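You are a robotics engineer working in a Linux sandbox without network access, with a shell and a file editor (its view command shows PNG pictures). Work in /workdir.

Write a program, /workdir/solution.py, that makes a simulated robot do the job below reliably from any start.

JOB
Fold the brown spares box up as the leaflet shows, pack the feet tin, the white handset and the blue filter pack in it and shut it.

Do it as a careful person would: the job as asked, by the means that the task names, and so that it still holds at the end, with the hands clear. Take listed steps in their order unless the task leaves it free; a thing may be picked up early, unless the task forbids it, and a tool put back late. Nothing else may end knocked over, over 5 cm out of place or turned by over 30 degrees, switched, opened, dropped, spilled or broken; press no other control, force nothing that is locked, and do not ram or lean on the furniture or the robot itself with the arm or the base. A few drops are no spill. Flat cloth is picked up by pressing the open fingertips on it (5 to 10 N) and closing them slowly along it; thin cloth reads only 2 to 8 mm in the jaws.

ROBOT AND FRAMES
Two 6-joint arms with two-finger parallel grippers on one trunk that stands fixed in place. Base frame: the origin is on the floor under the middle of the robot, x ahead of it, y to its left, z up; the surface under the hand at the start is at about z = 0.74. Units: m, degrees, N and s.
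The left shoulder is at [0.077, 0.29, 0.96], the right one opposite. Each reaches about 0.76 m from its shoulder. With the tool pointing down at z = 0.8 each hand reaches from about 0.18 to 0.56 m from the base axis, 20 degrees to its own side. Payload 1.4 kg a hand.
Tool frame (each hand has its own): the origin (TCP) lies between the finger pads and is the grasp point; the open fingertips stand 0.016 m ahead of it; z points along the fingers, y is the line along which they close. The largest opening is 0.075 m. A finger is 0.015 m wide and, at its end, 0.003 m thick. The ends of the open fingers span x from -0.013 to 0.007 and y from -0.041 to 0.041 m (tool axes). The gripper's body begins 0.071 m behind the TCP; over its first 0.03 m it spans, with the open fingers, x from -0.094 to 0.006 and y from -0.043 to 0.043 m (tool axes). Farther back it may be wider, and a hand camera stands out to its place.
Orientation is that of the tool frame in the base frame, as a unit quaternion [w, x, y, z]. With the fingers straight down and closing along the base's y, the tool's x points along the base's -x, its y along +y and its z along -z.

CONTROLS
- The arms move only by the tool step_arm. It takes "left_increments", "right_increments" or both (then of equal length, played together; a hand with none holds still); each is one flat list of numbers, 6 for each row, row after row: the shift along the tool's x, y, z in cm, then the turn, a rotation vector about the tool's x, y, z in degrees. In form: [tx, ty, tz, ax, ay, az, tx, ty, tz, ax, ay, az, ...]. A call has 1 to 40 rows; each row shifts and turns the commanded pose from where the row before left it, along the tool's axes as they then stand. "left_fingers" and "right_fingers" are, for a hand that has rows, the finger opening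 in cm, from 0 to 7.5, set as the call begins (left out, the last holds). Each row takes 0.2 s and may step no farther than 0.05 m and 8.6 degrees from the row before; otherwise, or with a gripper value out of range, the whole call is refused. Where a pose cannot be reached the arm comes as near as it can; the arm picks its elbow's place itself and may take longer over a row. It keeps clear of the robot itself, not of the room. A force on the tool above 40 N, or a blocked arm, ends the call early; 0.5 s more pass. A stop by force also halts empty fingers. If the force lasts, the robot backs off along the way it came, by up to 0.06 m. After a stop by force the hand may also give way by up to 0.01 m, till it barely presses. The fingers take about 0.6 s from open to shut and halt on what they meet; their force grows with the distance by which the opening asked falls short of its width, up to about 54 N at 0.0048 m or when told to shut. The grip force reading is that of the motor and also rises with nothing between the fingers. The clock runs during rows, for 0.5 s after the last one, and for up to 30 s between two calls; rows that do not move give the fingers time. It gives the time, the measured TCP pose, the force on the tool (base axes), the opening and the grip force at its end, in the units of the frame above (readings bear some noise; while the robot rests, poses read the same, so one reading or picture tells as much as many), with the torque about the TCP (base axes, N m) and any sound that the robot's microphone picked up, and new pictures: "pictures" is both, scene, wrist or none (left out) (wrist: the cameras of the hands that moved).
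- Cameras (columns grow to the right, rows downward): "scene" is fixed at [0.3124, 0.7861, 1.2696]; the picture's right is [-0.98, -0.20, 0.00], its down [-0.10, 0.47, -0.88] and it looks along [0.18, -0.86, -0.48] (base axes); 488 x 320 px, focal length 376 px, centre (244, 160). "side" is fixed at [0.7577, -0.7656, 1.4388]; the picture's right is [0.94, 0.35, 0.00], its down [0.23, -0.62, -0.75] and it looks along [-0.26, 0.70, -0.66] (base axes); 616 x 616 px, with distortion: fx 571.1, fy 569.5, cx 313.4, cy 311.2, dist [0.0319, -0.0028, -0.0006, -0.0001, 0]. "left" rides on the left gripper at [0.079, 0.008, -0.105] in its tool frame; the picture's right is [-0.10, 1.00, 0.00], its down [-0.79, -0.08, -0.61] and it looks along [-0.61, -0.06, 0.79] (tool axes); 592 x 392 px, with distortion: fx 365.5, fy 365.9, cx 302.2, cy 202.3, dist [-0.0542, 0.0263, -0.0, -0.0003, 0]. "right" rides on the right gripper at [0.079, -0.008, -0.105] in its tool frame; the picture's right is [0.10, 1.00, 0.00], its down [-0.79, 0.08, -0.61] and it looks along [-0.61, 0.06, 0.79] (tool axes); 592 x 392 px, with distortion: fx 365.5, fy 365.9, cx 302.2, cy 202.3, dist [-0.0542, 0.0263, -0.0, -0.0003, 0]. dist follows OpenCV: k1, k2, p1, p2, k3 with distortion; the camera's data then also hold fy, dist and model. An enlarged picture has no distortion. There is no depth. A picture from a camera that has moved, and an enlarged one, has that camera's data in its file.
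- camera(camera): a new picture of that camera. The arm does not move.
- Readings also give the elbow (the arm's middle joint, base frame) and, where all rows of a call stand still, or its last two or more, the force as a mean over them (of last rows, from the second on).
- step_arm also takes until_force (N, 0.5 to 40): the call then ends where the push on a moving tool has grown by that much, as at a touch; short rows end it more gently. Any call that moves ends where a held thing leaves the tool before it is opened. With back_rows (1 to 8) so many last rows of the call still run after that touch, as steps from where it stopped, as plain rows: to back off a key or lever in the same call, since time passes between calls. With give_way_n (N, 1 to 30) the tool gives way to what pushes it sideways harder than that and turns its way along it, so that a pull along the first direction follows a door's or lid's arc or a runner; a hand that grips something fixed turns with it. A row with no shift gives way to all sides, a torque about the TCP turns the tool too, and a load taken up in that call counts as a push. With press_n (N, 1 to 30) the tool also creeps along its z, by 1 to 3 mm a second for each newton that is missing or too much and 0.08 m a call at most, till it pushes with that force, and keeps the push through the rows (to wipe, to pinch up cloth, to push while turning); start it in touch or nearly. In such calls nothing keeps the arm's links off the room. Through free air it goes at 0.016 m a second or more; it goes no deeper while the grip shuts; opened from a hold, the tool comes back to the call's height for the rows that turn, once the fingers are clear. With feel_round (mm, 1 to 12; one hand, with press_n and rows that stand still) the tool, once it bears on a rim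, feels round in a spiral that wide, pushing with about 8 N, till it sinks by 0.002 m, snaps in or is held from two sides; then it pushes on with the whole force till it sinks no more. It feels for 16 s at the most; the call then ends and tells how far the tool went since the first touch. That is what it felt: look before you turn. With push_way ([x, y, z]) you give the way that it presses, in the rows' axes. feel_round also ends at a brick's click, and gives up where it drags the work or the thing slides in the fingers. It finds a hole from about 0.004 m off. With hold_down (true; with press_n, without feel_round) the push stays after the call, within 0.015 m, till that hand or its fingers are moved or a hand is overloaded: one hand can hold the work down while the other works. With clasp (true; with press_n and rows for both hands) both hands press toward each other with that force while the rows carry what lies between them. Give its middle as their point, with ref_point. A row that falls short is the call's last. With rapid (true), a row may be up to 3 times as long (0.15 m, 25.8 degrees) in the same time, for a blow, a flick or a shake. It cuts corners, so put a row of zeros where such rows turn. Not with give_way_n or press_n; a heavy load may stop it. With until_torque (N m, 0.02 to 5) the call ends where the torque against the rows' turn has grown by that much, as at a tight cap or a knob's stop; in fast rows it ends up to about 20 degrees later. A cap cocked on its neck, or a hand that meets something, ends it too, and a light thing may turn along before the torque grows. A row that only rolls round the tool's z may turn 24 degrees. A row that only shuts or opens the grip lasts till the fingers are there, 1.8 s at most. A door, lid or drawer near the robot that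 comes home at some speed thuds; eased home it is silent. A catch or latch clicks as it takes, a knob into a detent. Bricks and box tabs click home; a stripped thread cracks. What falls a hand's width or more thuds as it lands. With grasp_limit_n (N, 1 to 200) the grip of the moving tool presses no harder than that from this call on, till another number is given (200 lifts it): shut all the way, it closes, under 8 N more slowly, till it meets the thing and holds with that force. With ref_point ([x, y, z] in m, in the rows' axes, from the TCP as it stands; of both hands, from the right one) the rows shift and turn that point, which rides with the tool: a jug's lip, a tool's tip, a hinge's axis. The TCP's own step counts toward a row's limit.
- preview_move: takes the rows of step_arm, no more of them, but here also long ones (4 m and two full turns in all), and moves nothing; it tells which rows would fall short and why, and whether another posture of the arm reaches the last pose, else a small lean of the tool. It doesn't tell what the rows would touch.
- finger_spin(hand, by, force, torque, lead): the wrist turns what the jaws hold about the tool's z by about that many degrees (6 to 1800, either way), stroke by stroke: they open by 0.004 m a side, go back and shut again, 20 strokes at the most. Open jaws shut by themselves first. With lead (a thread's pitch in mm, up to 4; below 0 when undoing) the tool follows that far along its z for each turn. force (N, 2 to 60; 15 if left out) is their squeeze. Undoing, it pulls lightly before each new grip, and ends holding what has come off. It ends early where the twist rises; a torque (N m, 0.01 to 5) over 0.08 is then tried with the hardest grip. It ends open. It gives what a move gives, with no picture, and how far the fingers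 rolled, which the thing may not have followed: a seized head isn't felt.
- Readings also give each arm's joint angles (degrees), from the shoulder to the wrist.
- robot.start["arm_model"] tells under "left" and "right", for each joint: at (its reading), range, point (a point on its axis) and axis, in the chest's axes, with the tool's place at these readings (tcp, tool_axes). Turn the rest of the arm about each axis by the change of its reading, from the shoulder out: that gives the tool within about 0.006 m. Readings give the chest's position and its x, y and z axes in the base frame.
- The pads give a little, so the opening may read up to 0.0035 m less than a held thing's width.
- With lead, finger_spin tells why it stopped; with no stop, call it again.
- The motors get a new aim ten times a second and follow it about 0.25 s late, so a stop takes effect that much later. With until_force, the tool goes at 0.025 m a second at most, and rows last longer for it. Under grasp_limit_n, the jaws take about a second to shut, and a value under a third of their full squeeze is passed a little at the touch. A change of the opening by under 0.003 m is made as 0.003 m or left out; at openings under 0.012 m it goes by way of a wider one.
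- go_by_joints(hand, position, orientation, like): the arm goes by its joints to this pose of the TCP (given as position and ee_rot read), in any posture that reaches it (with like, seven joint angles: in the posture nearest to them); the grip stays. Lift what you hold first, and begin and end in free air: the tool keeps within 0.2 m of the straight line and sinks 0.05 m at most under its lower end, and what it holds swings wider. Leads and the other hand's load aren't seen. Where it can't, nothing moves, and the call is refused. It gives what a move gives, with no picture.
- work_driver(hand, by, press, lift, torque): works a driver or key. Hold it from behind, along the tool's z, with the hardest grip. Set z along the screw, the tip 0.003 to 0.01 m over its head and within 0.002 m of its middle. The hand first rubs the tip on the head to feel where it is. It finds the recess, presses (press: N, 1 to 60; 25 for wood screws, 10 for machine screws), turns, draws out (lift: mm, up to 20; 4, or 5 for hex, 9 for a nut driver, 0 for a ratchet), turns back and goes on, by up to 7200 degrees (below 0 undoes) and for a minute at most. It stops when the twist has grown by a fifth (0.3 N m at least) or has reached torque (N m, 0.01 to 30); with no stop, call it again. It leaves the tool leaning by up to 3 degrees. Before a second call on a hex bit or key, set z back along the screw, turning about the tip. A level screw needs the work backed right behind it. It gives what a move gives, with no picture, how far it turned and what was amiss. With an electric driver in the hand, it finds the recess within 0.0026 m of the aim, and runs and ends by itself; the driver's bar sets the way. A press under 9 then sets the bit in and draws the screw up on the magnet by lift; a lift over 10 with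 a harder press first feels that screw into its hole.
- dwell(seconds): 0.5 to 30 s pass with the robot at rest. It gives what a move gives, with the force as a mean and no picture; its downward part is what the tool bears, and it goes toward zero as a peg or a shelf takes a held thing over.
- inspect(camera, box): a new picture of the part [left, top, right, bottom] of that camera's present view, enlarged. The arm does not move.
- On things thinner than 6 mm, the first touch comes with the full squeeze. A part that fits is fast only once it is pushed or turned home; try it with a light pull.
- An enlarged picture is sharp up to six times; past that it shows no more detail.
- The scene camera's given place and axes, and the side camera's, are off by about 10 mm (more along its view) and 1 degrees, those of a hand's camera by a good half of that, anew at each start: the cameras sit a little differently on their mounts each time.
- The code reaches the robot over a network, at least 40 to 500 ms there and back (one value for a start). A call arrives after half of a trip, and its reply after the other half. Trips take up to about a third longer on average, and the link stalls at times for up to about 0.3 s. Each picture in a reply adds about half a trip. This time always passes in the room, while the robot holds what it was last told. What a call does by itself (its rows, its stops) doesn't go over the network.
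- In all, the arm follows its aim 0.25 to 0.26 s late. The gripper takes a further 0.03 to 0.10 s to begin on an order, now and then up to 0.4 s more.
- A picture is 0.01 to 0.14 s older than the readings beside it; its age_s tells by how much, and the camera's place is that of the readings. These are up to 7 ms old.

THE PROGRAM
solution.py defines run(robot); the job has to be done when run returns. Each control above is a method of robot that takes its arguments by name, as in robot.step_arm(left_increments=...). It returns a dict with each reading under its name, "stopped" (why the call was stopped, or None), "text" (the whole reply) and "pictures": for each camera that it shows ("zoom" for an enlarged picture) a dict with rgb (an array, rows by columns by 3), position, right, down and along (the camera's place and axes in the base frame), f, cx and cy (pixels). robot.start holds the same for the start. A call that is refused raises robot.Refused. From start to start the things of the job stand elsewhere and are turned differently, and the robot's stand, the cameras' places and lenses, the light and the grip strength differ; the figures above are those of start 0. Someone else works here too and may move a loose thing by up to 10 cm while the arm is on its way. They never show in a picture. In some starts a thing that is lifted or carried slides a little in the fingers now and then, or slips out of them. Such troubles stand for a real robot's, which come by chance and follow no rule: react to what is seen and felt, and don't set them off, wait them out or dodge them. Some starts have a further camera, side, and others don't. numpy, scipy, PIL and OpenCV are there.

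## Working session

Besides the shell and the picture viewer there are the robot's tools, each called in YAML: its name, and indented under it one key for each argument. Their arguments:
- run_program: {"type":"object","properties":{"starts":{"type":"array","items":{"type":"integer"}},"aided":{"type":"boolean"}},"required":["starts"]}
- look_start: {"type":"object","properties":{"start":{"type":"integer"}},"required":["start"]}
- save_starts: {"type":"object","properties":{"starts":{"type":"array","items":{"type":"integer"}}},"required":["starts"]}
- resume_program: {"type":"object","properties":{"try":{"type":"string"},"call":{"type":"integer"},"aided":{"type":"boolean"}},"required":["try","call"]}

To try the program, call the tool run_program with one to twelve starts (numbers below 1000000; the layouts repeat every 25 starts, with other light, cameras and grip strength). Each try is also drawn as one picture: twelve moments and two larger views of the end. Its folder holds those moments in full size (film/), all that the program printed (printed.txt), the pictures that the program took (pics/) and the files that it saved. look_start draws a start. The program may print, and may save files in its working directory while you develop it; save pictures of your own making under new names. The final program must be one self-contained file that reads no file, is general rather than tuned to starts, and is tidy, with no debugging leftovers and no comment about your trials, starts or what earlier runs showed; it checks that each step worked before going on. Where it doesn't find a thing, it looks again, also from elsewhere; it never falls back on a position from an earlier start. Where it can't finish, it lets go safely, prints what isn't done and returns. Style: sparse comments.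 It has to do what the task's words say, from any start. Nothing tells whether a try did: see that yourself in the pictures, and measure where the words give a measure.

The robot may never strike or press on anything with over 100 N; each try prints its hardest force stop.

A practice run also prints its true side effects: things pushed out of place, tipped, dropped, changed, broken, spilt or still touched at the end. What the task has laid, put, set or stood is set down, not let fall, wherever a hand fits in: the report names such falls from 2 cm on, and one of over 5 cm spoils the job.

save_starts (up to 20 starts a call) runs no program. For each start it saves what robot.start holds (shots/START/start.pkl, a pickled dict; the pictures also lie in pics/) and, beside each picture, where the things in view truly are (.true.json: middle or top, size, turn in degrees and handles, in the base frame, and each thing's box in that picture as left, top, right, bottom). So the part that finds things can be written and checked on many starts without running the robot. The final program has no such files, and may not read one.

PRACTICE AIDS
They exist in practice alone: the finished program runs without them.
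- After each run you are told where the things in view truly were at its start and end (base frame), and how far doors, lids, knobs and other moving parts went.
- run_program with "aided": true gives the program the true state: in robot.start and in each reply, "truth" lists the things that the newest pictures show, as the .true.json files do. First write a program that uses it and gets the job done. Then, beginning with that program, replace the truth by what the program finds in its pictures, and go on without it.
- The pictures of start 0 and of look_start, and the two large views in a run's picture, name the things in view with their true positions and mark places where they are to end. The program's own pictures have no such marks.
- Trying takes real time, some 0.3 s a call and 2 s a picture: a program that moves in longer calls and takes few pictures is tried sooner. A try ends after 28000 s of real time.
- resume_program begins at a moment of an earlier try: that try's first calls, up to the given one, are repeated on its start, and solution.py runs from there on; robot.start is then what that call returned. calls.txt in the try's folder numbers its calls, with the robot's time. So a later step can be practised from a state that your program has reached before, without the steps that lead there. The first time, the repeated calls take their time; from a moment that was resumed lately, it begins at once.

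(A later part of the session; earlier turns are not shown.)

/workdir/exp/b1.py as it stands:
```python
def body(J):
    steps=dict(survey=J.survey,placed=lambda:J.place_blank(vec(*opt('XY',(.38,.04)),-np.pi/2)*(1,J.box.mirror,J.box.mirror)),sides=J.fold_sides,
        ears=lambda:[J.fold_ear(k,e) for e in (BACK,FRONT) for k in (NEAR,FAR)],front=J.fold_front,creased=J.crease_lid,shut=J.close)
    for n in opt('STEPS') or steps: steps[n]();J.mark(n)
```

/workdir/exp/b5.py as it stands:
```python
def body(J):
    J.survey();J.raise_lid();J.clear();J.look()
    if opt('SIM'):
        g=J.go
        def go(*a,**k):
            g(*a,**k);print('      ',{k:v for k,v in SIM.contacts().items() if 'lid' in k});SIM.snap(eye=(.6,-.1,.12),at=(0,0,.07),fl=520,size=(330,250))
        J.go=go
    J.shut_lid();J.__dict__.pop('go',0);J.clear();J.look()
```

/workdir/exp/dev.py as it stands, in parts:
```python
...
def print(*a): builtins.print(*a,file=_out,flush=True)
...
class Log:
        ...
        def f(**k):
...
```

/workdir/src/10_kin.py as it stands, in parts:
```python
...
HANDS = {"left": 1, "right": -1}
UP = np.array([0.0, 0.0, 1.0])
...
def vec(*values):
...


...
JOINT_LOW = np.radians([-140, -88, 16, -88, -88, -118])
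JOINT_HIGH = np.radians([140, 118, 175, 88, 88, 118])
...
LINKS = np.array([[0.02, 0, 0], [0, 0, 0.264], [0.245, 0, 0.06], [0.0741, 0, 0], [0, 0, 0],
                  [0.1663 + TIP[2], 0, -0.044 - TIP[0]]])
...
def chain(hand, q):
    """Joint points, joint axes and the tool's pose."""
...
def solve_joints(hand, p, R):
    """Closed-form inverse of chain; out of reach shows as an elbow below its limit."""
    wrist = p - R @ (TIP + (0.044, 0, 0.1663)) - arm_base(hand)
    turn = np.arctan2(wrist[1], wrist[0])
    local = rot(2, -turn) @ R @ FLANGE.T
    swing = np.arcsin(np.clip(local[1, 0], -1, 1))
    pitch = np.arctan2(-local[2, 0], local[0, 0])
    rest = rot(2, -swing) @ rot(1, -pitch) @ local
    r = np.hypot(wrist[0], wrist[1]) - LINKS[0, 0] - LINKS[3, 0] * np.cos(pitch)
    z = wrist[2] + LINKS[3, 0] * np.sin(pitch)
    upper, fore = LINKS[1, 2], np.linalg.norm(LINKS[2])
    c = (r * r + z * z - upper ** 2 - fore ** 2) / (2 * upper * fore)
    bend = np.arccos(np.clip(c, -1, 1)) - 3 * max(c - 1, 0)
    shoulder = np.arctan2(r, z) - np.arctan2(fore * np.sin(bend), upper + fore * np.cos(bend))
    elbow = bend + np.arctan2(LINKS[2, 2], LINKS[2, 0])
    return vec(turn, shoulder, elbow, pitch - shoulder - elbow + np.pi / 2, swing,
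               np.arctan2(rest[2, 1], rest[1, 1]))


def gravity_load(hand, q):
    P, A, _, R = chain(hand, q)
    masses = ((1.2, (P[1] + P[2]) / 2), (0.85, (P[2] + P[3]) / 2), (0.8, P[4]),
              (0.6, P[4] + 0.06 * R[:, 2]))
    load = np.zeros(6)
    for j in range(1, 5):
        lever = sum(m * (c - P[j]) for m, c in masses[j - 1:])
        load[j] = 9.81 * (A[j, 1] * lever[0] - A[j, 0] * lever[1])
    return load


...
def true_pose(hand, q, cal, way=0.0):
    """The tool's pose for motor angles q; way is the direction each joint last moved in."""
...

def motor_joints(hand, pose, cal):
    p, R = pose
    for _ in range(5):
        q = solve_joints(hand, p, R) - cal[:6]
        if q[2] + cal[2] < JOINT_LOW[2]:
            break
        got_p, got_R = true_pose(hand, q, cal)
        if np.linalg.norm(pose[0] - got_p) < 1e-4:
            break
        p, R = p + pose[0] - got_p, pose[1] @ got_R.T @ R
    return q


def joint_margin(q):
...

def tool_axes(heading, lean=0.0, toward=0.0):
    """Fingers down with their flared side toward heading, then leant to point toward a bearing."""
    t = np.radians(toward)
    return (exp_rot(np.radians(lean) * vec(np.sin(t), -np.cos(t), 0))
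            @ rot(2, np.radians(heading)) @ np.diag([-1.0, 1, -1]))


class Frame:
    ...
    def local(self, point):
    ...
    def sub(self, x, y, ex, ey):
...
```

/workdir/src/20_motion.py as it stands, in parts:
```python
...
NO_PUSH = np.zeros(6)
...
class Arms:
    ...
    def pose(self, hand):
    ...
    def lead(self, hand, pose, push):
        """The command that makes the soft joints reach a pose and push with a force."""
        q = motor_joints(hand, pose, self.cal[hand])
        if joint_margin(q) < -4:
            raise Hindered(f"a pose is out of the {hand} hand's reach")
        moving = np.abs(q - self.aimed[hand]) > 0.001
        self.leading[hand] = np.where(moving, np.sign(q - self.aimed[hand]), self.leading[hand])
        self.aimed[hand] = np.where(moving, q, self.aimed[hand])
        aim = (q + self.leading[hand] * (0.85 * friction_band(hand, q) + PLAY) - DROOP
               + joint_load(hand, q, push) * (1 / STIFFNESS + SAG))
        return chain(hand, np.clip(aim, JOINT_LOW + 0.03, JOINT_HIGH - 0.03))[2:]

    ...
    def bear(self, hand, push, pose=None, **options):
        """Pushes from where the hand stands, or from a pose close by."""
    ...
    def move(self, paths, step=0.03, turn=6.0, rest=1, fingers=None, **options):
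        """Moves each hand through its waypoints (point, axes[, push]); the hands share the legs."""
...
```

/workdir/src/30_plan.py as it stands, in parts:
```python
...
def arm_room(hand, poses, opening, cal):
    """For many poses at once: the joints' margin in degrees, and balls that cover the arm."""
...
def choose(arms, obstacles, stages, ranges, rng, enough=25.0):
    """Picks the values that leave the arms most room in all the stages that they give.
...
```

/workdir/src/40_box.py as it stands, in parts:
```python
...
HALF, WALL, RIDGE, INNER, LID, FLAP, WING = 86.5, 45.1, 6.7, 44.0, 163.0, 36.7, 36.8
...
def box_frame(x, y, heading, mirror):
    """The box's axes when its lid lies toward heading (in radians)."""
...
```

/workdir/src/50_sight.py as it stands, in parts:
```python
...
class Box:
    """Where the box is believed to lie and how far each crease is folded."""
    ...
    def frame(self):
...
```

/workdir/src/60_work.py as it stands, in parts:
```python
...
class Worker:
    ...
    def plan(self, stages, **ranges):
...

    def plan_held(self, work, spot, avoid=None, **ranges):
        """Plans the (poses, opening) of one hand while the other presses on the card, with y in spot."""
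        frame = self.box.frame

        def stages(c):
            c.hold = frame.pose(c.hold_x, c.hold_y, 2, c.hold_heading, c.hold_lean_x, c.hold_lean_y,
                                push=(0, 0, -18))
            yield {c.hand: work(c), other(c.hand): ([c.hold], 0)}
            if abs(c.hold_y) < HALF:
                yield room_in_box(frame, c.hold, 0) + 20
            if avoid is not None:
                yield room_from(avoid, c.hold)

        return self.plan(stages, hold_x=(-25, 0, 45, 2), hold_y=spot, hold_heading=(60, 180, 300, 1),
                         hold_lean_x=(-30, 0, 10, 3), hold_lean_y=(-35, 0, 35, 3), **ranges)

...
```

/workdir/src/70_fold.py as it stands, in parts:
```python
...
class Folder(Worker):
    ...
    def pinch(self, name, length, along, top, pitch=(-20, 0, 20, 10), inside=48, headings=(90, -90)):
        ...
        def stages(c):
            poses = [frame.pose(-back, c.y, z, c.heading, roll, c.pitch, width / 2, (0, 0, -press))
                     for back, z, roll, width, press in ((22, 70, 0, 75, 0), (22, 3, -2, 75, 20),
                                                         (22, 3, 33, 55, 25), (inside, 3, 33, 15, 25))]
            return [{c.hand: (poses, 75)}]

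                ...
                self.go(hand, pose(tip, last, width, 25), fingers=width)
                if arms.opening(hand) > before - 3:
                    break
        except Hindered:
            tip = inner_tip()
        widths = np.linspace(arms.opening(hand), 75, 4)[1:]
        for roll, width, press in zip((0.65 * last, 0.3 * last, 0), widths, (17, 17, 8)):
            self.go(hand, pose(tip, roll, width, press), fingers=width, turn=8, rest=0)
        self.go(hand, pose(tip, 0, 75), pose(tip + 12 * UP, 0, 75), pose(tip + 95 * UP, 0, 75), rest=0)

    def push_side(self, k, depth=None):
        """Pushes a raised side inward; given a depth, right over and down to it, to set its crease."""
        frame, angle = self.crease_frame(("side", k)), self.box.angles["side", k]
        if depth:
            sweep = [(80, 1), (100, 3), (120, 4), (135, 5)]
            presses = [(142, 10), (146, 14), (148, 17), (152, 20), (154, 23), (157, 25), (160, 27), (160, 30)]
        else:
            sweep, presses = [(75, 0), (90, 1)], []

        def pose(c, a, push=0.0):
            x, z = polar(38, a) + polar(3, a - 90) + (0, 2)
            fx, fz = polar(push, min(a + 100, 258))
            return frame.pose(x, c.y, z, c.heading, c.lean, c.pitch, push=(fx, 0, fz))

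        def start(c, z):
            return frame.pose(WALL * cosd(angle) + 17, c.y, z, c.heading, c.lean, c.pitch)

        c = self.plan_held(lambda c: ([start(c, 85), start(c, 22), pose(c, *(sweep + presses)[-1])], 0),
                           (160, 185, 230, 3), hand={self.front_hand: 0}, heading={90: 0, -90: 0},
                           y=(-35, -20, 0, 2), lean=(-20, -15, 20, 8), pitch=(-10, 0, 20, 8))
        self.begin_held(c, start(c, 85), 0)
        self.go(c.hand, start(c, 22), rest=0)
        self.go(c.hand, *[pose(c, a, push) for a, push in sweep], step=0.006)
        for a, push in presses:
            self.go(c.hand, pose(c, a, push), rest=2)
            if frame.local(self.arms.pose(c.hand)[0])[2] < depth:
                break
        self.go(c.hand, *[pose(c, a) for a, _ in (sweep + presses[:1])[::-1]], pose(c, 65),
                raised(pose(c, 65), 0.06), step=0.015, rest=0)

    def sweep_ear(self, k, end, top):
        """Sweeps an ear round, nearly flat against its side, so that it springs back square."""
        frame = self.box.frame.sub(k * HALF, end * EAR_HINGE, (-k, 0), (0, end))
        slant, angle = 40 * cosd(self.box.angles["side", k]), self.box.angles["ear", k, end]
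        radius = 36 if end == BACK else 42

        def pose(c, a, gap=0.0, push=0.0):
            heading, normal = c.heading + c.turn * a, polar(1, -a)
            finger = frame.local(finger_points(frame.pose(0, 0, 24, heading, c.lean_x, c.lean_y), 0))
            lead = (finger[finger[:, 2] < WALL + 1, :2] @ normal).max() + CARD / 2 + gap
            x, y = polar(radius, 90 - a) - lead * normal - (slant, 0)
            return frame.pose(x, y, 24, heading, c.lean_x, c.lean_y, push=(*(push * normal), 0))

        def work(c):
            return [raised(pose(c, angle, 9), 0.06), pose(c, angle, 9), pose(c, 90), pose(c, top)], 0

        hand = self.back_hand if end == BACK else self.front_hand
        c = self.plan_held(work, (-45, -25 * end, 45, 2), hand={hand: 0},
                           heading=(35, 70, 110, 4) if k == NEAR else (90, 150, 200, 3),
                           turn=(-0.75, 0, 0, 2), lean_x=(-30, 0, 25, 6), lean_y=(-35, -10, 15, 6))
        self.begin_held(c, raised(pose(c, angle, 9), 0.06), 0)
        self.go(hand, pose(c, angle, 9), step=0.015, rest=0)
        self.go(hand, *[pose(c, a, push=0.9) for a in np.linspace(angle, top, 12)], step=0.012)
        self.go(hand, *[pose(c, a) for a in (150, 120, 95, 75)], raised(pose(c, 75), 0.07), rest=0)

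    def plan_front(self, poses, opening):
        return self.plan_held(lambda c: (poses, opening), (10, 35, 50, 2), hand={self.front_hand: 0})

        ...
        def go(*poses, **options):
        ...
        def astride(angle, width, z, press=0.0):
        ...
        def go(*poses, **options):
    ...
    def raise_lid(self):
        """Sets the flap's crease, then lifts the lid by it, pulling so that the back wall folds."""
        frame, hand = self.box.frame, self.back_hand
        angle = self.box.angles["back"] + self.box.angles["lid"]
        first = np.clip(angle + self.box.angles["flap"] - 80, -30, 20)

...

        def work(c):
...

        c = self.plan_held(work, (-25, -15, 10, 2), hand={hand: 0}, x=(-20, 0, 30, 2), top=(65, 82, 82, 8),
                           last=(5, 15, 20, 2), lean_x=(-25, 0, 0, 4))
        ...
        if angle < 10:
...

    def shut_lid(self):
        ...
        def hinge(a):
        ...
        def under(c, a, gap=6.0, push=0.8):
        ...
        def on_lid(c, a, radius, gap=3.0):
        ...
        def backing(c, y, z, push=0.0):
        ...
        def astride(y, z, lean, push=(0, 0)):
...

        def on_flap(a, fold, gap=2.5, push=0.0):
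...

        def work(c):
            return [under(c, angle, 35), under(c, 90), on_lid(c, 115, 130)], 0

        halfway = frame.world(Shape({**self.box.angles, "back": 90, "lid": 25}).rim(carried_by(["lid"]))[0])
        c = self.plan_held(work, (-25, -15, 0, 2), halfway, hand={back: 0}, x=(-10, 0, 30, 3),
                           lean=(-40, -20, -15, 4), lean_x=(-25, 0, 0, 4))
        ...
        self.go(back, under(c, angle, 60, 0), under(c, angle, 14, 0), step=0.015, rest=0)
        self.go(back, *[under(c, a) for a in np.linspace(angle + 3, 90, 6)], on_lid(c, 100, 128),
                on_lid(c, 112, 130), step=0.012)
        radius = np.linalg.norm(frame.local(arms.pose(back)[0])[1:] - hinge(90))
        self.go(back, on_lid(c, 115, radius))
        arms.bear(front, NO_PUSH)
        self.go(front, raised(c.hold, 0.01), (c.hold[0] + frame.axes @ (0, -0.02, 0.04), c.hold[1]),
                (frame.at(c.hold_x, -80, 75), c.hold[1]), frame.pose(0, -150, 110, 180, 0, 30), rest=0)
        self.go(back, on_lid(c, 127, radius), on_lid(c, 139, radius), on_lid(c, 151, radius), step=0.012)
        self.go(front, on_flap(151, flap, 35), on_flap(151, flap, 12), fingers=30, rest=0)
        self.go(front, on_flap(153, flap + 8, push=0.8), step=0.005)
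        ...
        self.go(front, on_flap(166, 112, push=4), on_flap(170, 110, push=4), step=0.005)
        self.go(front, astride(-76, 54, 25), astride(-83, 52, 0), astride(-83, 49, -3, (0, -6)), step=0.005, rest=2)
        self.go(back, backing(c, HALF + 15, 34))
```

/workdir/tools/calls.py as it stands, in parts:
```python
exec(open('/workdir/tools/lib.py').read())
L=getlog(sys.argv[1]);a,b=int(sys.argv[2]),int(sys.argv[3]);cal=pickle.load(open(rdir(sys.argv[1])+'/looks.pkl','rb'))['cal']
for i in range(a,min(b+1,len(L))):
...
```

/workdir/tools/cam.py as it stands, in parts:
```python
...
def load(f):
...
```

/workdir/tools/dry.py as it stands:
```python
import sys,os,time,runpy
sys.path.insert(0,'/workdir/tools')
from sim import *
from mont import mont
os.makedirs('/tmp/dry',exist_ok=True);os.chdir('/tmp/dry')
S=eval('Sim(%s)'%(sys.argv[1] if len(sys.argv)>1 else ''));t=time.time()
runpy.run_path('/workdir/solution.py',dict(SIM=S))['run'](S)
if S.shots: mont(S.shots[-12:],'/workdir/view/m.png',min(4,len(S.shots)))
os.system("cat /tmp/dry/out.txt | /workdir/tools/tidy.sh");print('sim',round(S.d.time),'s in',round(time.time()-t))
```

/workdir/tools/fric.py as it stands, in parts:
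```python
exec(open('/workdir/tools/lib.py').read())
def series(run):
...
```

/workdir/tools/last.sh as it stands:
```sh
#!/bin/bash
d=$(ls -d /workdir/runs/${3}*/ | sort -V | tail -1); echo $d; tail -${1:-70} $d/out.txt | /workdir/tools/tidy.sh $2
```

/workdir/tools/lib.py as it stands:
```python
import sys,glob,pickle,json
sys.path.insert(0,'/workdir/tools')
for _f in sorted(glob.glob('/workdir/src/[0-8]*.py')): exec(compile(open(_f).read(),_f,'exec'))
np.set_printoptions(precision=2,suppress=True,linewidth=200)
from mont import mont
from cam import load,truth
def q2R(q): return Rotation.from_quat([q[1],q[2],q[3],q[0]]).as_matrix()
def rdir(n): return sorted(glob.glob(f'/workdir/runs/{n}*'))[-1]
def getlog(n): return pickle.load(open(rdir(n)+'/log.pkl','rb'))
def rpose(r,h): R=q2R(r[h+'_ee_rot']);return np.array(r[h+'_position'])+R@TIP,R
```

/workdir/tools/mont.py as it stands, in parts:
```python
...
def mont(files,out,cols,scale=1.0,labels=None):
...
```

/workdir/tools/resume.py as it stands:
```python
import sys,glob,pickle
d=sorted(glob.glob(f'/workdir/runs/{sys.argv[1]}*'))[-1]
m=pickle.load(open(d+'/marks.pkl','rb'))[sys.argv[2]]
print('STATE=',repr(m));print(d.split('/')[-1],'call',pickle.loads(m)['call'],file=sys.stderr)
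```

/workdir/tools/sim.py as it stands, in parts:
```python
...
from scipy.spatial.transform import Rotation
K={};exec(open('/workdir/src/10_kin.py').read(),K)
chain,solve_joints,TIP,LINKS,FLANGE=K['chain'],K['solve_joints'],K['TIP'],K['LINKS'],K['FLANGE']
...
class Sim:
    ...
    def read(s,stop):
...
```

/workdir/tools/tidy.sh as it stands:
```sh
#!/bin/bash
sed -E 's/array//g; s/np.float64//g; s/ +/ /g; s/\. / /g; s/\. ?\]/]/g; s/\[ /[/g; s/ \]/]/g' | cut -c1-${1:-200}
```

```bash
cd /workdir && grep "plan pinch" runs/050*/out.txt | tail -3; cat > /tmp/t1.py <<'E'
exec(open('tools/lib.py').read())
d=pickle.load(open(rdir('050')+'/looks.pkl','rb'))
F=box_frame(.39,.061,-np.pi/2,1)
G=F.sub(-HALF,0,(-1,0),(0,1))
for hand in ['left']:
  for H in (90,-90):
    poses=[G.pose(-back,0,z,H,roll,0,width/2,(0,0,-press)) for back,z,roll,width,press in ((22,70,0,75,0),(17,81,-2,75,0),(22,3,-2,75,20),(22,3,33,55,25),(48,3,33,15,25))]
    m,b=arm_room(hand,poses,75,d['cal'][hand]);print(m)
    for p in poses[:3]: print(np.degrees(motor_joints(hand,p[:2],d['cal'][hand])))
E
python3 /tmp/t1.py
```

```text
  plan pinch left 90 y=4 pitch=-9 room=0.06
  plan pinch left 90 y=5 pitch=-9 room=-2
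  plan pinch left 90 y=6 pitch=-9 room=-1
[12.18  5.49 13.48 32.52 28.22]
[-34.18  61.63  45.41  68.88  -0.38  55.15]
[-32.53  80.92   6.24  90.4   -1.33  56.82]
[-33.8   68.24  48.17  61.18  -1.49  55.55]
[ 2.43  3.03  2.78 -0.87 -4.68]
[ -24.86   48.03   70.89   57.08   -0.34 -115.53]
[ -24.28   50.78   63.67   63.38   -1.17 -114.93]
[ -24.55   55.9    72.71   49.25   -1.18 -115.2 ]
```

```bash
cd /workdir && python3 - <<'E'
p='src/10_kin.py';s=open(p).read()
a=s.index("def motor_joints");b=s.index("def tool_axes")
s=s[:a]+'''def motor_joints(hand, pose, cal):
    q = solve_joints(hand, pose[0] - cal[6:9], pose[1])
    for _ in range(2):
        q = np.clip(q, JOINT_LOW - 0.1, JOINT_HIGH + 0.1)
        (p, R), (true_p, true_R) = chain(hand, q)[2:], true_pose(hand, q - cal[:6], cal)
        q = solve_joints(hand, pose[0] + p - true_p, R @ true_R.T @ pose[1])
    return q - cal[:6]


'''+s[b:]
old=s[s.index("    bend = np.arccos(np.clip(c, -1, 1)) - 3 * max"):s.index("def gravity_load")]
s=s.replace(old,'''    bend = np.arccos(np.clip(c, -1, 0.997))
    shoulder = np.arctan2(r, z) - np.arctan2(fore * np.sin(bend), upper + fore * np.cos(bend))
    elbow = bend + np.arctan2(LINKS[2, 2], LINKS[2, 0])
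    return vec(turn, shoulder, elbow, pitch - shoulder - elbow + np.pi / 2, swing,
               np.arctan2(rest[2, 1], rest[1, 1]))


''').replace("Closed-form inverse of chain; out of reach shows as an elbow below its limit.","Closed-form inverse of chain; toward what is out of reach the arm stretches.")
open(p,'w').write(s)
p='src/20_motion.py';s=open(p).read()
s=s.replace('''        if joint_margin(q) < -4:
''','''        nearest = true_pose(hand, np.clip(q, JOINT_LOW, JOINT_HIGH), self.cal[hand])
        if np.linalg.norm(nearest[0] - pose[0]) > 0.022:
''').replace("return chain(hand, np.clip(aim, JOINT_LOW + 0.03, JOINT_HIGH - 0.03))[2:]","return chain(hand, np.clip(aim, JOINT_LOW + 0.03, JOINT_HIGH - 0.03))[2:]")
open(p,'w').write(s)
p='src/70_fold.py';s=open(p).read()
s=s.replace("((22, 70, 0, 75, 0),","((17, 80, 0, 75, 0),").replace("pose(tip + 95 * UP, 0, 75)","pose(tip + 80 * UP, 0, 75)")
open(p,'w').write(s)
E
grep -n joint_margin src/* exp/dev.py; (python3 tools/resume.py 050 placed; echo "TRUTH=1;XY=(.39,.06);STEPS='sides ears front creased shut'.split();TRACE=('shut_lid',)"; cat exp/b1.py) | tools/build.sh
```

```text
050_start4 call 52
```

resume_program:
  try: "050_start4"
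  call: 52
  aided: true

```text
start 4: the program ran to its end; ended at 1214 s after 1112 calls; force stops 0; side effects: sb tin on the floor; picture: runs/051_start4/film.png
truly, at the start (base frame, m): brown spares box middle [0.376, 0.128, 0.741], turned -176.0 degrees; feet tin middle [0.429, 0.456, 0.752], turned 81.0 degrees; brown spares box inside top [0.376, 0.126, 0.743], turned -176.0 degrees; white handset middle [0.567, 0.338, 0.748], turned -6.0 degrees; blue filter pack middle [0.561, -0.25, 0.75], turned -161.0 degrees; brown spares box right back ear middle [0.275, 0.012, 0.741], turned to 0.0 degrees (shut 90.0, open 0.0); brown spares box right lid wing middle [0.292, -0.094, 0.741], turned to 0.0 degrees (shut 90.0, open 0.0); brown spares box lid middle [0.39, -0.085, 0.741], turned to -0.0 degrees (shut 90.0, open 0.0); brown spares box back wall middle [0.383, 0.019, 0.741], turned to -0.0 degrees (shut 90.0, open 0.0); brown spares box right side middle [0.267, 0.121, 0.741], turned to 0.0 degrees (shut 90.0, open 0.0); brown spares box lid flap middle [0.397, -0.184, 0.741], turned to 0.0 degrees (shut 90.0, open 0.0); brown spares box left lid wing middle [0.49, -0.081, 0.741], turned to 0.0 degrees (shut 90.0, open 0.0); brown spares box left back ear middle [0.492, 0.027, 0.741], turned to 0.0 degrees (shut 90.0, open 0.0); brown spares box right front ear middle [0.26, 0.232, 0.741], turned to -0.0 degrees (shut 90.0, open 0.0); brown spares box left side middle [0.485, 0.135, 0.741], turned to 0.0 degrees (shut 90.0, open 0.0); brown spares box front wall middle [0.369, 0.237, 0.741], turned to -0.0 degrees (shut 90.0, open 0.0)
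truly, at the end (base frame, m): brown spares box middle [0.399, 0.459, 0.741], turned 172.0 degrees; feet tin middle [0.232, 0.694, 0.012], turned -93.0 degrees; brown spares box inside top [0.399, 0.457, 0.743], turned 172.0 degrees; white handset middle [0.567, 0.338, 0.748], turned -6.0 degrees; blue filter pack middle [0.561, -0.25, 0.75], turned -161.0 degrees; brown spares box right front ear middle [0.354, 0.549, 0.764], turned to 89.6 degrees (shut 90.0, open 0.0); brown spares box right side middle [0.313, 0.471, 0.764], turned to 89.8 degrees (shut 90.0, open 0.0); brown spares box wall top middle [0.411, 0.541, 0.787], turned to 90.1 degrees (shut 90.0, open 0.0); brown spares box inner wall middle [0.41, 0.538, 0.764], turned to 89.0 degrees (shut 90.0, open 0.0); brown spares box front wall middle [0.411, 0.545, 0.764], turned to 89.3 degrees (shut 90.0, open 0.0); brown spares box right back ear middle [0.327, 0.385, 0.764], turned to 89.4 degrees (shut 90.0, open 0.0); brown spares box right lid wing middle [0.293, 0.311, 0.848], turned to 84.3 degrees (shut 90.0, open 0.0); brown spares box left front ear middle [0.469, 0.533, 0.764], turned to 89.6 degrees (shut 90.0, open 0.0); brown spares box back wall middle [0.384, 0.356, 0.757], turned to 42.0 degrees (shut 90.0, open 0.0); brown spares box left side middle [0.485, 0.446, 0.764], turned to 89.2 degrees (shut 90.0, open 0.0); brown spares box lid middle [0.374, 0.288, 0.834], turned to 8.2 degrees (shut 90.0, open 0.0)
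truly, parts that move: brown spares box right back ear turns from 90 (shut) to 0 (open) degrees: 0 at the start, -44.5 to 172 on the way, 89.4 at the end; brown spares box right lid wing turns from 90 (shut) to 0 (open) degrees: 0 at the start, 0 to 154.2 on the way, 84.3 at the end; brown spares box lid turns from 90 (shut) to 0 (open) degrees: -0 at the start, -0.4 to 23 on the way, 8.2 at the end; brown spares box back wall turns from 90 (shut) to 0 (open) degrees: -0 at the start, -0.1 to 90.6 on the way, 42 at the end; brown spares box right side turns from 90 (shut) to 0 (open) degrees: 0 at the start, 0 to 153.5 on the way, 89.8 at the end; brown spares box lid flap turns from 90 (shut) to 0 (open) degrees: 0 at the start, 0 to 113.2 on the way, 51.9 at the end; brown spares box left lid wing turns from 90 (shut) to 0 (open) degrees: 0 at the start, 0 to 164.2 on the way, 88.3 at the end; brown spares box left back ear turns from 90 (shut) to 0 (open) degrees: 0 at the start, -20.6 to 170.7 on the way, 88.8 at the end
```

```bash
cd /workdir && tools/last.sh 130 150 | grep -v "plan pinch"
```

```text
/workdir/runs/051_start4/
76 > at=386,61,-89.2 sN=15 
100 > at=386,61,-89.1 sN=31 
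 [66] STOP stopped in row 2 (left hand): the arm was blocked (hand on something outside); the command
134 > at=390,62,-89.1 sN=57 
158 > sF=17 
182 > at=387,61,-89.0 sN=56 sF=33 
212 > at=388,61,-89.0 sF=66 
239 > sN=80 eNb=-1 
272 > sN=89 eNf=-21 eNb=-21 
297 > at=385,61,-88.4 sF=78 
326 > at=385,61,-88.3 sF=85 eFf=-6 eFb=-6 
== sides 326
348 > at=385,62,-88.6 sN=77 eNb=90 
370 > eNf=-20 sF=72 eFb=77 
392 > at=385,62,-88.8 eNb=89 sF=68 eFb=89 
 plan sweep_ear hold_x=-7 hold_y=25 hold_heading=187 hold_lean_x=-4 hold_lean_y=-6 left heading=89 turn=-0.21 lean_x=-7 lean_y=-11 room=19
414 > at=385,62,-88.5 sN=72 eNf=91 
436 > at=386,62,-88.6 sF=72 eFf=85 eFb=87 
== ears 436
460 > at=386,66,-88.9 ridge=3 inner=5 
484 > at=386,69,-88.9 ridge=4 inner=9 
508 > at=385,73,-88.8 inner=12 eNf=90 
532 > at=385,76,-88.8 ridge=5 inner=15 
556 > at=385,79,-88.9 ridge=6 inner=19 
577 > sN=90 
598 > sF=85 
642 > front=22 ridge=49 inner=18 sF=84 
 heard click, click
706 > at=386,81,-88.9 front=89 ridge=90 inner=89 sF=89 eFf=90 eFb=86 
== front 706
730 > at=384,81,-89.4 wN=19 
754 > at=384,82,-88.6 wN=35 
784 > at=382,82,-89.1 wN=79 
816 > at=381,83,-88.9 wN=84 
840 > at=382,83,-89.0 wF=18 
864 > at=381,86,-90.1 wF=36 
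892 > at=382,86,-90.0 wF=80 
922 > at=383,86,-90.0 wF=88 
946 > at=383,82,-90.0 
970 > at=383,79,-89.6 
994 > at=383,75,-89.6 
1018 > at=383,70,-89.6 flap=18 
1042 > at=383,67,-89.6 flap=29 
== creased 1042
1072 > at=382,66,-90.5 back=25 flap=52 eFb=88 
 1076 shut_ l [6 -17 14] w0 [-0 -0 0] 
 1078 shut_ l [3 -15 3] w0 [0 -1 1] 
 1084 shut_ r [1 260 52] w0 [-2 0 -1] at=382,66,-90.6
 1086 shut_ r [1 44 167] w0 [3 3 -1] lid=19
 1088 shut_ r [2 39 164] w0 [3 3 -1] lid=22
 1092 shut_ l [-7 -154 108] w0 [3 0 1] at=385,187,-90.8 lid=10
 1094 shut_ r [1 -21 108] w0 [2 3 1] at=385,297,-90.5 back=47 lid=8 eFb=89
 1096 shut_ l [3 -65 139] w30 [-1 -0 0] at=385,298,-90.3
 1098 shut_ l [0 -63 122] w30 [1 -1 2] at=385,298,-90.1 flap=53
 1100 shut_ r [14 109 33] w0 [1 0 0] back=40 lid=7 flap=52
 1102 shut_ r [10 90 34] w0 [3 2 1] 
 1106 shut_ l [2 -47 73] w30 [0 1 0] back=32 lid=6
 1108 shut_ l [4 -71 38] w30 [2 -2 0] at=386,296,-90.3 back=31
 1110 shut_ r [13 100 32] w0 [-3 -2 -1] 
1118 > at=385,297,-90.1 back=32 lid=6 eFb=89 
 1122 shut_ l [2 -15 15] w0 [-0 0 1] at=385,297,-90.0
 1124 shut_ l [-2 -16 3] w0 [0 -0 1] 
 1130 shut_ r [13 238 88] w0 [0 1 -1] at=385,297,-89.9
 1132 shut_ r [12 41 168] w0 [2 4 -0] at=385,297,-90.0 back=90 lid=20
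 1134 shut_ r [12 37 164] w0 [3 6 -0] back=91 lid=23
 heard thud
 1138 shut_ l [-3 -160 106] w0 [3 1 0] at=397,423,-100.5 lid=10
 1140 shut_ r [24 -4 94] w0 [-0 -0 1] at=399,457,-98.7 back=58 lid=11
 1142 shut_ l [3 -65 137] w30 [1 -1 0] at=399,458,-98.3 back=57
 1144 shut_ l [0 -63 118] w30 [-0 0 2] at=399,458,-98.2
 1146 shut_ r [10 110 31] w0 [0 -1 2] at=399,459,-98.2 back=42 lid=8
 1148 shut_ r [8 91 36] w0 [3 3 2] 
 1152 shut_ l [-0 -45 69] w30 [1 2 0] 
 1154 shut_ l [6 -65 37] w30 [0 -0 0] 
 1156 shut_ r [8 103 28] w0 [-3 -4 -1] 
1164 > at=399,459,-98.1 back=42 lid=8 
 plan shut_lid hold_x=-0.064 hold_y=-15 hold_heading=178 hold_lean_x=0.96 hold_lean_y=0.16 right x=30 lean=-40 lean_x=-25 room=-198
shutting the lid: no room

 File "solution.py", line 924, in repeat
 File "solution.py", line 1363, in look
 File "solution.py", line 843, in look
 File "solution.py", line 1350, in views_from
 File "solution.py", line 820, in views_from
 File "solution.py", line 328, in travel
 File "solution.py", line 351, in move
 File "solution.py", line 296, in lead
<run_path>.Hindered: a pose is out of the right hand's reach

end 1164 at=399,459,-98.1 front=89 ridge=90 inner=89 back=42 lid=8 flap=52 sN=90 wN=84 eNf=90 eNb=89 sF=89 wF=88 eFf=90 eFb=89
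```

```bash
cd /workdir
python3 - <<'E'
p='src/60_work.py';s=open(p).read()
s=s.replace("def plan_held(self, work, spot, avoid=None, **ranges):","def plan_held(self, work, avoid=None, press=18, **ranges):").replace(" presses on the card, with y in spot."," presses on the card.").replace("push=(0, 0, -18))","push=(0, 0, -press))")
s=s.replace('''        return self.plan(stages, hold_x=(-25, 0, 45, 2), hold_y=spot, hold_heading=(60, 180, 300, 1),
                         hold_lean_x=(-30, 0, 10, 3), hold_lean_y=(-35, 0, 35, 3), **ranges)''','''        holds = dict(hold_x=(-25, 0, 45, 2), hold_heading=(60, 180, 300, 1), hold_lean_x=(-30, 0, 10, 3),
                     hold_lean_y=(-35, 0, 35, 3))
        return self.plan(stages, **{**holds, **ranges})''')
open(p,'w').write(s)
p='src/70_fold.py';s=open(p).read()
s=s.replace("(160, 185, 230, 3), hand","hold_y=(160, 185, 230, 3), hand").replace("work, (-45, -25 * end, 45, 2)","work, hold_y=(-45, -25 * end, 45, 2)").replace("opening), (10, 35, 50, 2)","opening), hold_y=(10, 35, 50, 2)").replace("work, (-25, -15, 10, 2)","work, hold_y=(-25, -15, 10, 2)")
s=s.replace('"lid": 25}','"lid": 46}').replace('''self.plan_held(work, (-25, -15, 0, 2), halfway, hand={back: 0}, x=(-10, 0, 30, 3),''','''self.plan_held(work, halfway, 8, hold_x=(8, 12, 16, 1), hold_y=(-20, -15, -10, 1),
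                           hold_heading=(170, 180, 190, 1), hold_lean_x=(-10, 0, 10, 3),
                           hold_lean_y=(30, 40, 45, 1), hand={back: 0}, x=(-10, 0, 30, 3),''')
a=s.index("        self.go(back, *[under(c, a) for a");b=s.index("        self.go(front, on_flap(151, flap, 35)")
s=s[:a]+'''        self.go(back, *[under(c, a) for a in np.linspace(angle + 3, 90, 6)],
                *[on_lid(c, a, 128) for a in (100, 112, 124, 136)], step=0.012)
        radius = np.linalg.norm(frame.local(arms.pose(back)[0])[1:] - hinge(90))
        arms.bear(front, NO_PUSH)
        p, R = arms.pose(front)
        self.go(front, (p + 0.004 * UP, R), (p + 0.008 * UP - 0.09 * R[:, 2], R),
                frame.pose(0, -150, 110, 180, 0, 30), step=0.02, rest=0)
        self.go(back, on_lid(c, 143, radius), on_lid(c, 151, radius), step=0.012)
'''+s[b:]
s=s.replace("on_lid(c, 115, 130)]","on_lid(c, 136, 128)]")
open(p,'w').write(s)
E
(echo "VERBOSE=1;TRACE=('shut_lid',)"; cat exp/b5.py) | tools/build.sh; python3 tools/dry.py "box=(.385,.05,180),mu=(.8,.35,1),latch=True,pre={'side':156,'ear':170,'wing':160,'flap':80}" | tail -32 | grep -v '{}' | cut -c1-140 | (head -9; tail -1)
(python3 tools/resume.py 051 creased; echo "TRUTH=1;STEPS='shut'.split();TRACE=('shut_lid',)"; cat exp/b1.py) | tools/build.sh
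```

```text
 plan raise_lid hold_x=0.2 hold_heading=191 hold_lean_x=1 hold_lean_y=0.003 hold_y=-16 right x=0.77 top=80 last=12 lean_x=-19 room=26
32 > at=384,51,-91.4 front=90 ridge=90 inner=90 back=29 lid=-1 flap=63 sN=89 wN=89 eNf=90 eNb=94 sF=89 wF=89 eFf=90 eFb=94 
 plan shut_lid hold_x=14 hold_heading=189 hold_lean_x=-3 hold_lean_y=41 hold_y=-10 right x=-0.26 lean=-20 lean_x=-0.36 room=25
 36 shut_ l [15 -10 14] w-3 [-1 -1 2] 
 38 shut_ l [14 -9 15] w-3 [4 -5 10] front=91
 44 shut_ r [-0 255 64] w-3 [-3 2 -0] front=90
 46 shut_ r [-1 -2 138] w-3 [4 4 0] at=384,51,-91.3 back=91 lid=44 flap=62
 {'lid|rightf-1': 1.0}
 50 shut_ l [-1 -150 111] w-3 [3 1 -0] 051_start4 call 1042
```

resume_program:
  try: "051_start4"
  call: 1042
  aided: true

```text
start 4: the program ran to its end; ended at 1161 s after 74 calls; force stops 0; side effects: none; picture: runs/052_start4/film.png
truly, at the start (base frame, m): brown spares box middle [0.376, 0.128, 0.741], turned -176.0 degrees; feet tin middle [0.429, 0.456, 0.752], turned 81.0 degrees; brown spares box inside top [0.376, 0.126, 0.743], turned -176.0 degrees; white handset middle [0.567, 0.338, 0.748], turned -6.0 degrees; blue filter pack middle [0.561, -0.25, 0.75], turned -161.0 degrees; brown spares box right back ear middle [0.275, 0.012, 0.741], turned to 0.0 degrees (shut 90.0, open 0.0); brown spares box right lid wing middle [0.292, -0.094, 0.741], turned to 0.0 degrees (shut 90.0, open 0.0); brown spares box lid middle [0.39, -0.085, 0.741], turned to -0.0 degrees (shut 90.0, open 0.0); brown spares box back wall middle [0.383, 0.019, 0.741], turned to -0.0 degrees (shut 90.0, open 0.0); brown spares box right side middle [0.267, 0.121, 0.741], turned to 0.0 degrees (shut 90.0, open 0.0); brown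 spares box lid flap middle [0.397, -0.184, 0.741], turned to 0.0 degrees (shut 90.0, open 0.0); brown spares box left lid wing middle [0.49, -0.081, 0.741], turned to 0.0 degrees (shut 90.0, open 0.0); brown spares box left back ear middle [0.492, 0.027, 0.741], turned to 0.0 degrees (shut 90.0, open 0.0); brown spares box right front ear middle [0.26, 0.232, 0.741], turned to -0.0 degrees (shut 90.0, open 0.0); brown spares box left side middle [0.485, 0.135, 0.741], turned to 0.0 degrees (shut 90.0, open 0.0); brown spares box front wall middle [0.369, 0.237, 0.741], turned to -0.0 degrees (shut 90.0, open 0.0)
truly, at the end (base frame, m): brown spares box middle [0.378, 0.072, 0.742], turned 177.0 degrees; feet tin middle [0.429, 0.456, 0.752], turned 81.0 degrees; brown spares box inside top [0.378, 0.071, 0.743], turned 177.0 degrees; white handset middle [0.567, 0.338, 0.748], turned -6.0 degrees; blue filter pack middle [0.561, -0.25, 0.75], turned -161.0 degrees; brown spares box wall top middle [0.382, 0.156, 0.787], turned to 90.1 degrees (shut 90.0, open 0.0); brown spares box right front ear middle [0.324, 0.158, 0.764], turned to 89.6 degrees (shut 90.0, open 0.0); folded orange t-shirt middle [0.383, -0.408, 0.771], turned -89.0 degrees; brown spares box front wall middle [0.382, 0.159, 0.764], turned to 89.4 degrees (shut 90.0, open 0.0); brown spares box inner wall middle [0.382, 0.152, 0.764], turned to 89.0 degrees (shut 90.0, open 0.0); folded orange t-shirt middle [0.381, -0.405, 0.75], turned -91.0 degrees; brown spares box left front ear middle [0.44, 0.153, 0.764], turned to 89.6 degrees (shut 90.0, open 0.0); brown spares box right side middle [0.292, 0.076, 0.764], turned to 89.8 degrees (shut 90.0, open 0.0); brown spares box right lid wing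 middle [0.296, 0.071, 0.766], turned to 87.7 degrees (shut 90.0, open 0.0); brown spares box lid middle [0.378, 0.065, 0.783], turned to 95.0 degrees (shut 90.0, open 0.0); brown spares box right back ear middle [0.314, -0.009, 0.764], turned to 89.4 degrees (shut 90.0, open 0.0)
truly, parts that move: brown spares box right back ear turns from 90 (shut) to 0 (open) degrees: 0 at the start, -44.5 to 172 on the way, 89.4 at the end; brown spares box right lid wing turns from 90 (shut) to 0 (open) degrees: 0 at the start, 0 to 154.2 on the way, 87.7 at the end; brown spares box lid turns from 90 (shut) to 0 (open) degrees: -0 at the start, -0.6 to 95 on the way, 95 at the end; brown spares box back wall turns from 90 (shut) to 0 (open) degrees: -0 at the start, -0.1 to 90.5 on the way, 87.3 at the end; brown spares box right side turns from 90 (shut) to 0 (open) degrees: 0 at the start, 0 to 153.5 on the way, 89.8 at the end; brown spares box lid flap turns from 90 (shut) to 0 (open) degrees: 0 at the start, 0 to 113.1 on the way, 84.6 at the end; brown spares box left lid wing turns from 90 (shut) to 0 (open) degrees: 0 at the start, 0 to 164.2 on the way, 88 at the end; brown spares box left back ear turns from 90 (shut) to 0 (open) degrees: 0 at the start, -20.6 to 170.7 on the way, 89.4 at the end
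```

```bash
cd /workdir && tools/last.sh 130 150 | head -36
```

```text
/workdir/runs/052_start4/
1072 > at=381,66,-90.8 front=89 ridge=90 inner=89 back=25 flap=54 sN=90 wN=84 eNf=90 eNb=89 sF=89 wF=88 eFf=90 eFb=88 
 1076 shut_ l [14 -11 15] w0 [-1 -0 1] at=381,66,-90.7
 1078 shut_ l [11 -7 12] w0 [3 -1 8] 
 1084 shut_ r [1 260 52] w0 [-3 1 -1] at=382,67,-91.1 lid=-1
 1086 shut_ r [1 -1 137] w0 [3 3 0] at=382,68,-91.6 lid=43
 1090 shut_ l [-5 -149 111] w0 [3 1 0] at=382,73,-91.5 back=90 lid=41
 1092 shut_ r [1 -21 110] w0 [4 4 1] at=382,73,-91.4 lid=57 wN=88
 1094 shut_ l [0 -64 139] w30 [-0 -1 0] 
 1096 shut_ l [-0 -63 121] w30 [-0 -1 2] at=381,67,-91.3 lid=61 flap=59
 1098 shut_ r [14 111 33] w0 [-1 0 0] eNb=90 eFb=90
 1100 shut_ r [10 92 34] w0 [3 3 1] lid=62
 1104 shut_ l [-1 -60 69] w30 [1 -4 2] at=381,64,-91.3 lid=77 flap=100
 1106 shut_ l [1 -66 43] w30 [2 -1 3] at=379,72,-92.4 back=87 lid=95 flap=85 eNb=89
 1108 shut_ r [11 103 30] w0 [-3 -1 -1] eFb=89
1116 > at=378,72,-92.6 back=87 lid=95 flap=85 wN=88 sF=90 eFb=89 
== shut 1116
end 1116 at=378,72,-92.6 front=89 ridge=90 inner=89 back=87 lid=95 flap=85 sN=90 wN=88 eNf=90 eNb=89 sF=90 wF=88 eFf=90 eFb=89
```

```bash
cd /workdir; ls runs/052_start4/film; python3 - <<'E'
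exec(open('tools/lib.py').read())
d=rdir('052');F=sorted(glob.glob(d+'/pics/*.png'),key=lambda f:int(f.split('/')[-1].split('_')[0]));G=sorted(glob.glob(d+'/film/*'));mont(F[-2:]+G[-1:],'view/a.png',3)
E
```

```text
00_70s.png
01_95s.png
02_134s.png
03_169s.png
04_214s.png
05_300s.png
06_371s.png
07_513s.png
08_631s.png
09_778s.png
10_1066s.png
11_1161s.png
```

View /workdir/view/a.png

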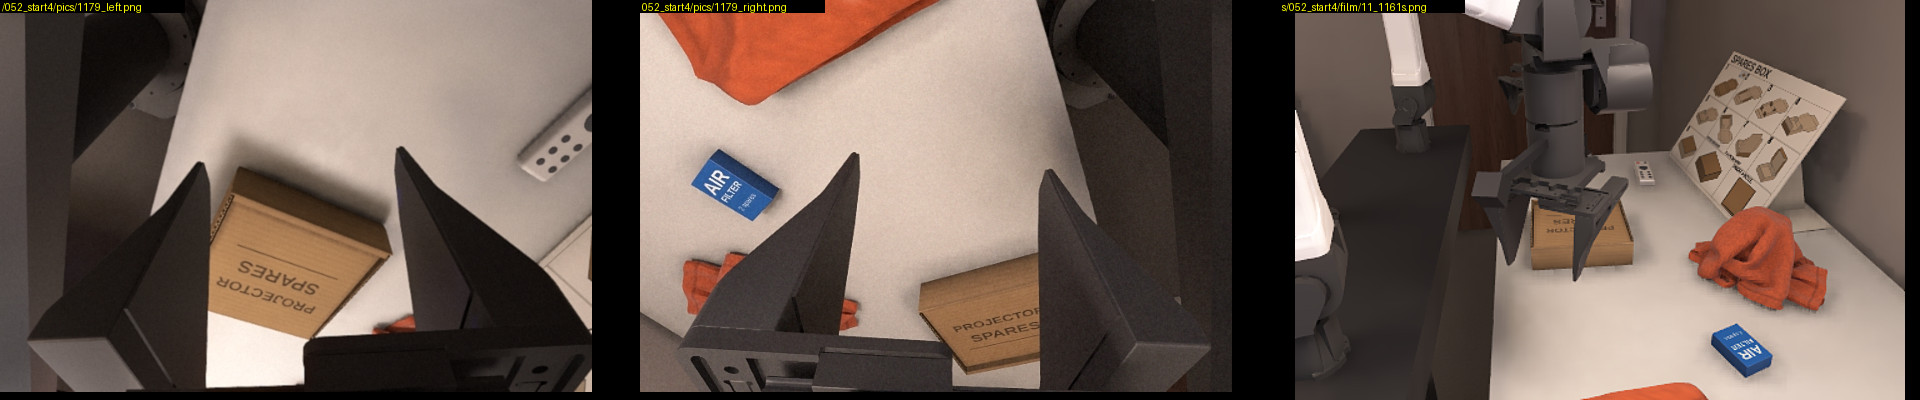

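```bash
cd /workdir && python3 - <<'E'
p='src/70_fold.py';s=open(p).read()
a=s.index("        self.go(front, astride(-76, 54, 25)")
s=s[:a]+'''        arms.move({front: [astride(-76, 54, 25), astride(-83, 53, 5)], back: [backing(c, HALF + 4, 34)]}, step=0.005)
        self.go(front, astride(-84, 49, 0, (0, -5)), step=0.005, rest=2)
        self.go(back, backing(c, HALF + 15, 34))
'''
s=s.replace("hold_lean_y=(30, 40, 45, 1)","hold_lean_y=(28, 35, 36, 1)").replace('"lid": 46}','"lid": 42}').replace("(100, 112, 124, 136)","(100, 111, 122, 133)").replace("on_lid(c, 136, 128)","on_lid(c, 133, 128)").replace("on_lid(c, 143, radius)","on_lid(c, 142, radius)")
open(p,'w').write(s)
E
cat > tools/feas.py <<'E'
exec(open('/workdir/tools/lib.py').read())
import multiprocessing as mp
class Stop(Exception): pass
class P(Job):
    def __init__(s): s.arms=SimpleNamespace(cal={h:np.zeros(19) for h in HANDS});s.box=Box();s.rng=np.random.default_rng(0);s.obstacles=np.zeros((0,3))
    def plan(s,stages,**r): raise Stop(choose(s.arms,s.obstacles,stages,r,s.rng))
def one(a):
    J=P();J.box.place=vec(a[0],a[1],np.radians(a[2]));out=[];A=J.box.angles
    def t(f,*x):
        try: f(*x)
        except Stop as e: c=e.args[0];out.append('%3.0f%s'%(min(c.room,25),c.hand[0] if f==J.pinch else ''))
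    for k in (1,-1): t(J.pinch,('side',k),WALL,(-40,0,40,3),135)
    for k in (1,-1): A['side',k]=62;t(J.push_side,k,22);A['side',k]=87
    for e in (1,-1):
        for k in (1,-1): t(J.sweep_ear,k,e,180)
    t(J.pinch,"inner",INNER+RIDGE/2,(-13,-12,-11,3),75,(14,15,16,1),20,[90]);A['inner']=22;t(J.crease_ridge);t(J.roll_front)
    for k in (1,-1): t(J.pinch,('wing',k),WING,(200,226,252,3),170);A['wing',k]=88
    t(J.pinch,"flap",FLAP,(-14,-12,-10,3),95,(13,15,17,1),30,[90]);A['flap']=30;t(J.raise_lid);A['back']=25;A['flap']=55;t(J.shut_lid)
    return a,out
print('                 sN   sF  pN  pF eNb eFb eNf eFf  in  rdg rol   wN   wF   fl  rl  sh')
with mp.Pool(2) as p:
    for a,o in p.imap(one,eval(sys.argv[1])): print('%.3f %.2f %4d'%a,*o)
E
time python3 tools/feas.py "[(x,y,-90) for x in (.35,.37,.39,.41,.43) for y in (0,.06,.12,.18)]+[(.39,y,h) for y in (.06,.15) for h in (-105,-75)]"
```

```text
                 sN   sF  pN  pF eNb eFb eNf eFf  in  rdg rol   wN   wF   fl  rl  sh
0.350 0.00  -90  -8l  24l  15  25  25  25  25  25  13l  19  22  -6r  25r  14r  25  25
0.350 0.06  -90  -7l  25l  16  25  24  25  25  25  14l  19  18  -6r  25r  14r  25  25
0.350 0.12  -90  -7l  25l  15  25  24  25  25  25  13l  19  16  -6r  25r  14r  25  25
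0.350 0.18  -90  -8l  25l  16  25  18  25  25  25  13l  19  21  -6r  25r  14r  25  25
0.370 0.00  -90  -4l  21l  25  25  25  25  25  25  13l  19  18   3r  25r  14r  25  25
0.370 0.06  -90  -0l  25l  25  25  25  25  25  25  13l  19  18   4r  25r  14r  25  25
0.370 0.12  -90   0l  25l  25  25  25  25  25  25  13l  19  17   4r  25r  14r  25  25
0.370 0.18  -90  -0l  25l  25  25  25  25  25  25  13l  19  25   2r  25r  14r  25  25
0.390 0.00  -90  11l  18r  25  25  25  25  25  25  13l  19  23  18r  25r  14r  25  25
0.390 0.06  -90  13l  25l  25  25  25  25  25  25  13l  19  22  19r  25r  14r  25  25
0.390 0.12  -90  16l  25l  25  25  25  25  25  25  13l  19  20  17r  25r  14r  25  25
0.390 0.18  -90  16l  25l  25  25  25  25  25  25  13l  19  22  15r  21r  14r  25  25
0.410 0.00  -90  14r  13r  25  25  25  25  25  25  13l  19  23  25r  25r  14r  25  25
0.410 0.06  -90  18l  20l  25  25  25  25  25  25  13l  19  24  25r  25r  14r  25  25
0.410 0.12  -90  21l  25l  25  25  25  25  25  25  13l  19  21  19r  24r  14r  25  25
0.410 0.18  -90  24l  25l  25  25  25  25  25  25  13l  19  21  16r  18r  14r  25  25
0.430 0.00  -90  11r  10l  25  25  25  25  25  25  13l  19  23  24r  25r  14r  25  25
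0.430 0.06  -90  14l  20l  25  25  25  25  25  25  13l  19  24  23r  25r  14r  25  25
0.430 0.12  -90  24l  25l  25  25  25  25  25  25  13l  19  21  18r  23r  14r  25  25
0.430 0.18  -90  25l  25l  25  25  25  25  25  25  13l  19  22  11r  15r  14r  25  25
0.390 0.06 -105  16l  25l  25  25  25  25  25  25  13l  19  19 -14r  25r -18r  23  25
0.390 0.06  -75  16l  24l  25  25  25  25  25  25  13l  19  24  -3r  16r  14r  25  25
0.390 0.15 -105  18l  25l  25  25  22  25  25  25  13l  11  20 -14r  25r  -9l  11  25
0.390 0.15  -75  22l  25l  25  25  25  25  25  25  13l  19  24  -8r -28r  14r  25  25
real	2m5.343s
user	4m6.795s
sys	0m0.090s
```

```bash
cd /workdir
python3 - <<'E'
exec(open('tools/lib.py').read())
d=pickle.load(open(rdir('051')+'/looks.pkl','rb'));l=d['looks'][5];print(l['fresh'],l['shots'])
L=getlog('051');r=L[l['shots'][0]['i']][2];print([k for k in r if not k.startswith(('left','right'))],len(r['truth']),r['text'][-300:])
F=sorted(glob.glob(rdir('051')+'/pics/*left.png'),key=lambda f:int(f.split('/')[-1].split('_')[0]));print(len(F),len(d['shots'])//2,open(F[-1][:-3]+'json').read()[:500].replace('\n','').replace(' ',''))
E
```

```text
{'brown spares box wall top', 'brown spares box left front ear', 'brown spares box', 'blue filter pack', 'feet tin', 'brown spares box right side', 'brown spares box lid flap', 'brown spares box right lid wing', 'brown spares box inside', 'brown spares box inner wall', 'brown spares box lid', 'white handset', 'brown spares box right front ear', 'folded orange t-shirt', 'brown spares box front wall'} [{'n': 212, 'hand': 'left', 'way': array([ 1.  , -1.  ,  1.  , -1.  , -0.18, -1.  ]), 'i': 160}, {'n': 212, 'hand': 'right', 'way': array([ 1.  , -1.  ,  1.  ,  0.42,  0.65, -0.88]), 'i': 160}]
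['stopped', 'text', 't', 'chest position', 'chest axes', 'stops so far', 'truth'] 16 8.8, 91.7, -49.3]
right_elbow: [0.0881, -0.2942, 1.2241]
left joints allow a turn about the tool's z of: [70.0, -180.0]
right joints allow a turn about the tool's z of: [180.0, -60.0]
chest position: [-0.0001, 0.0, 0.96]
chest axes: [[1.0, 0.0, 0.0], [0.0, 1.0, 0.0], [0.0, 0.0, 1.0]]
stops so far: 1
41 40 {"position":[0.2626,0.6062,1.054],"right":[0.9015,0.426,0.0764],"down":[0.298,-0.739,0.6042],"along":[0.3139,-0.5219,-0.7932],"f":365.5,"cx":302.2,"cy":202.3,"fy":365.9,"dist":[-0.0542,0.0263,-0.0,-0.0003,0],"model":"radial","age_s":0.028}
```

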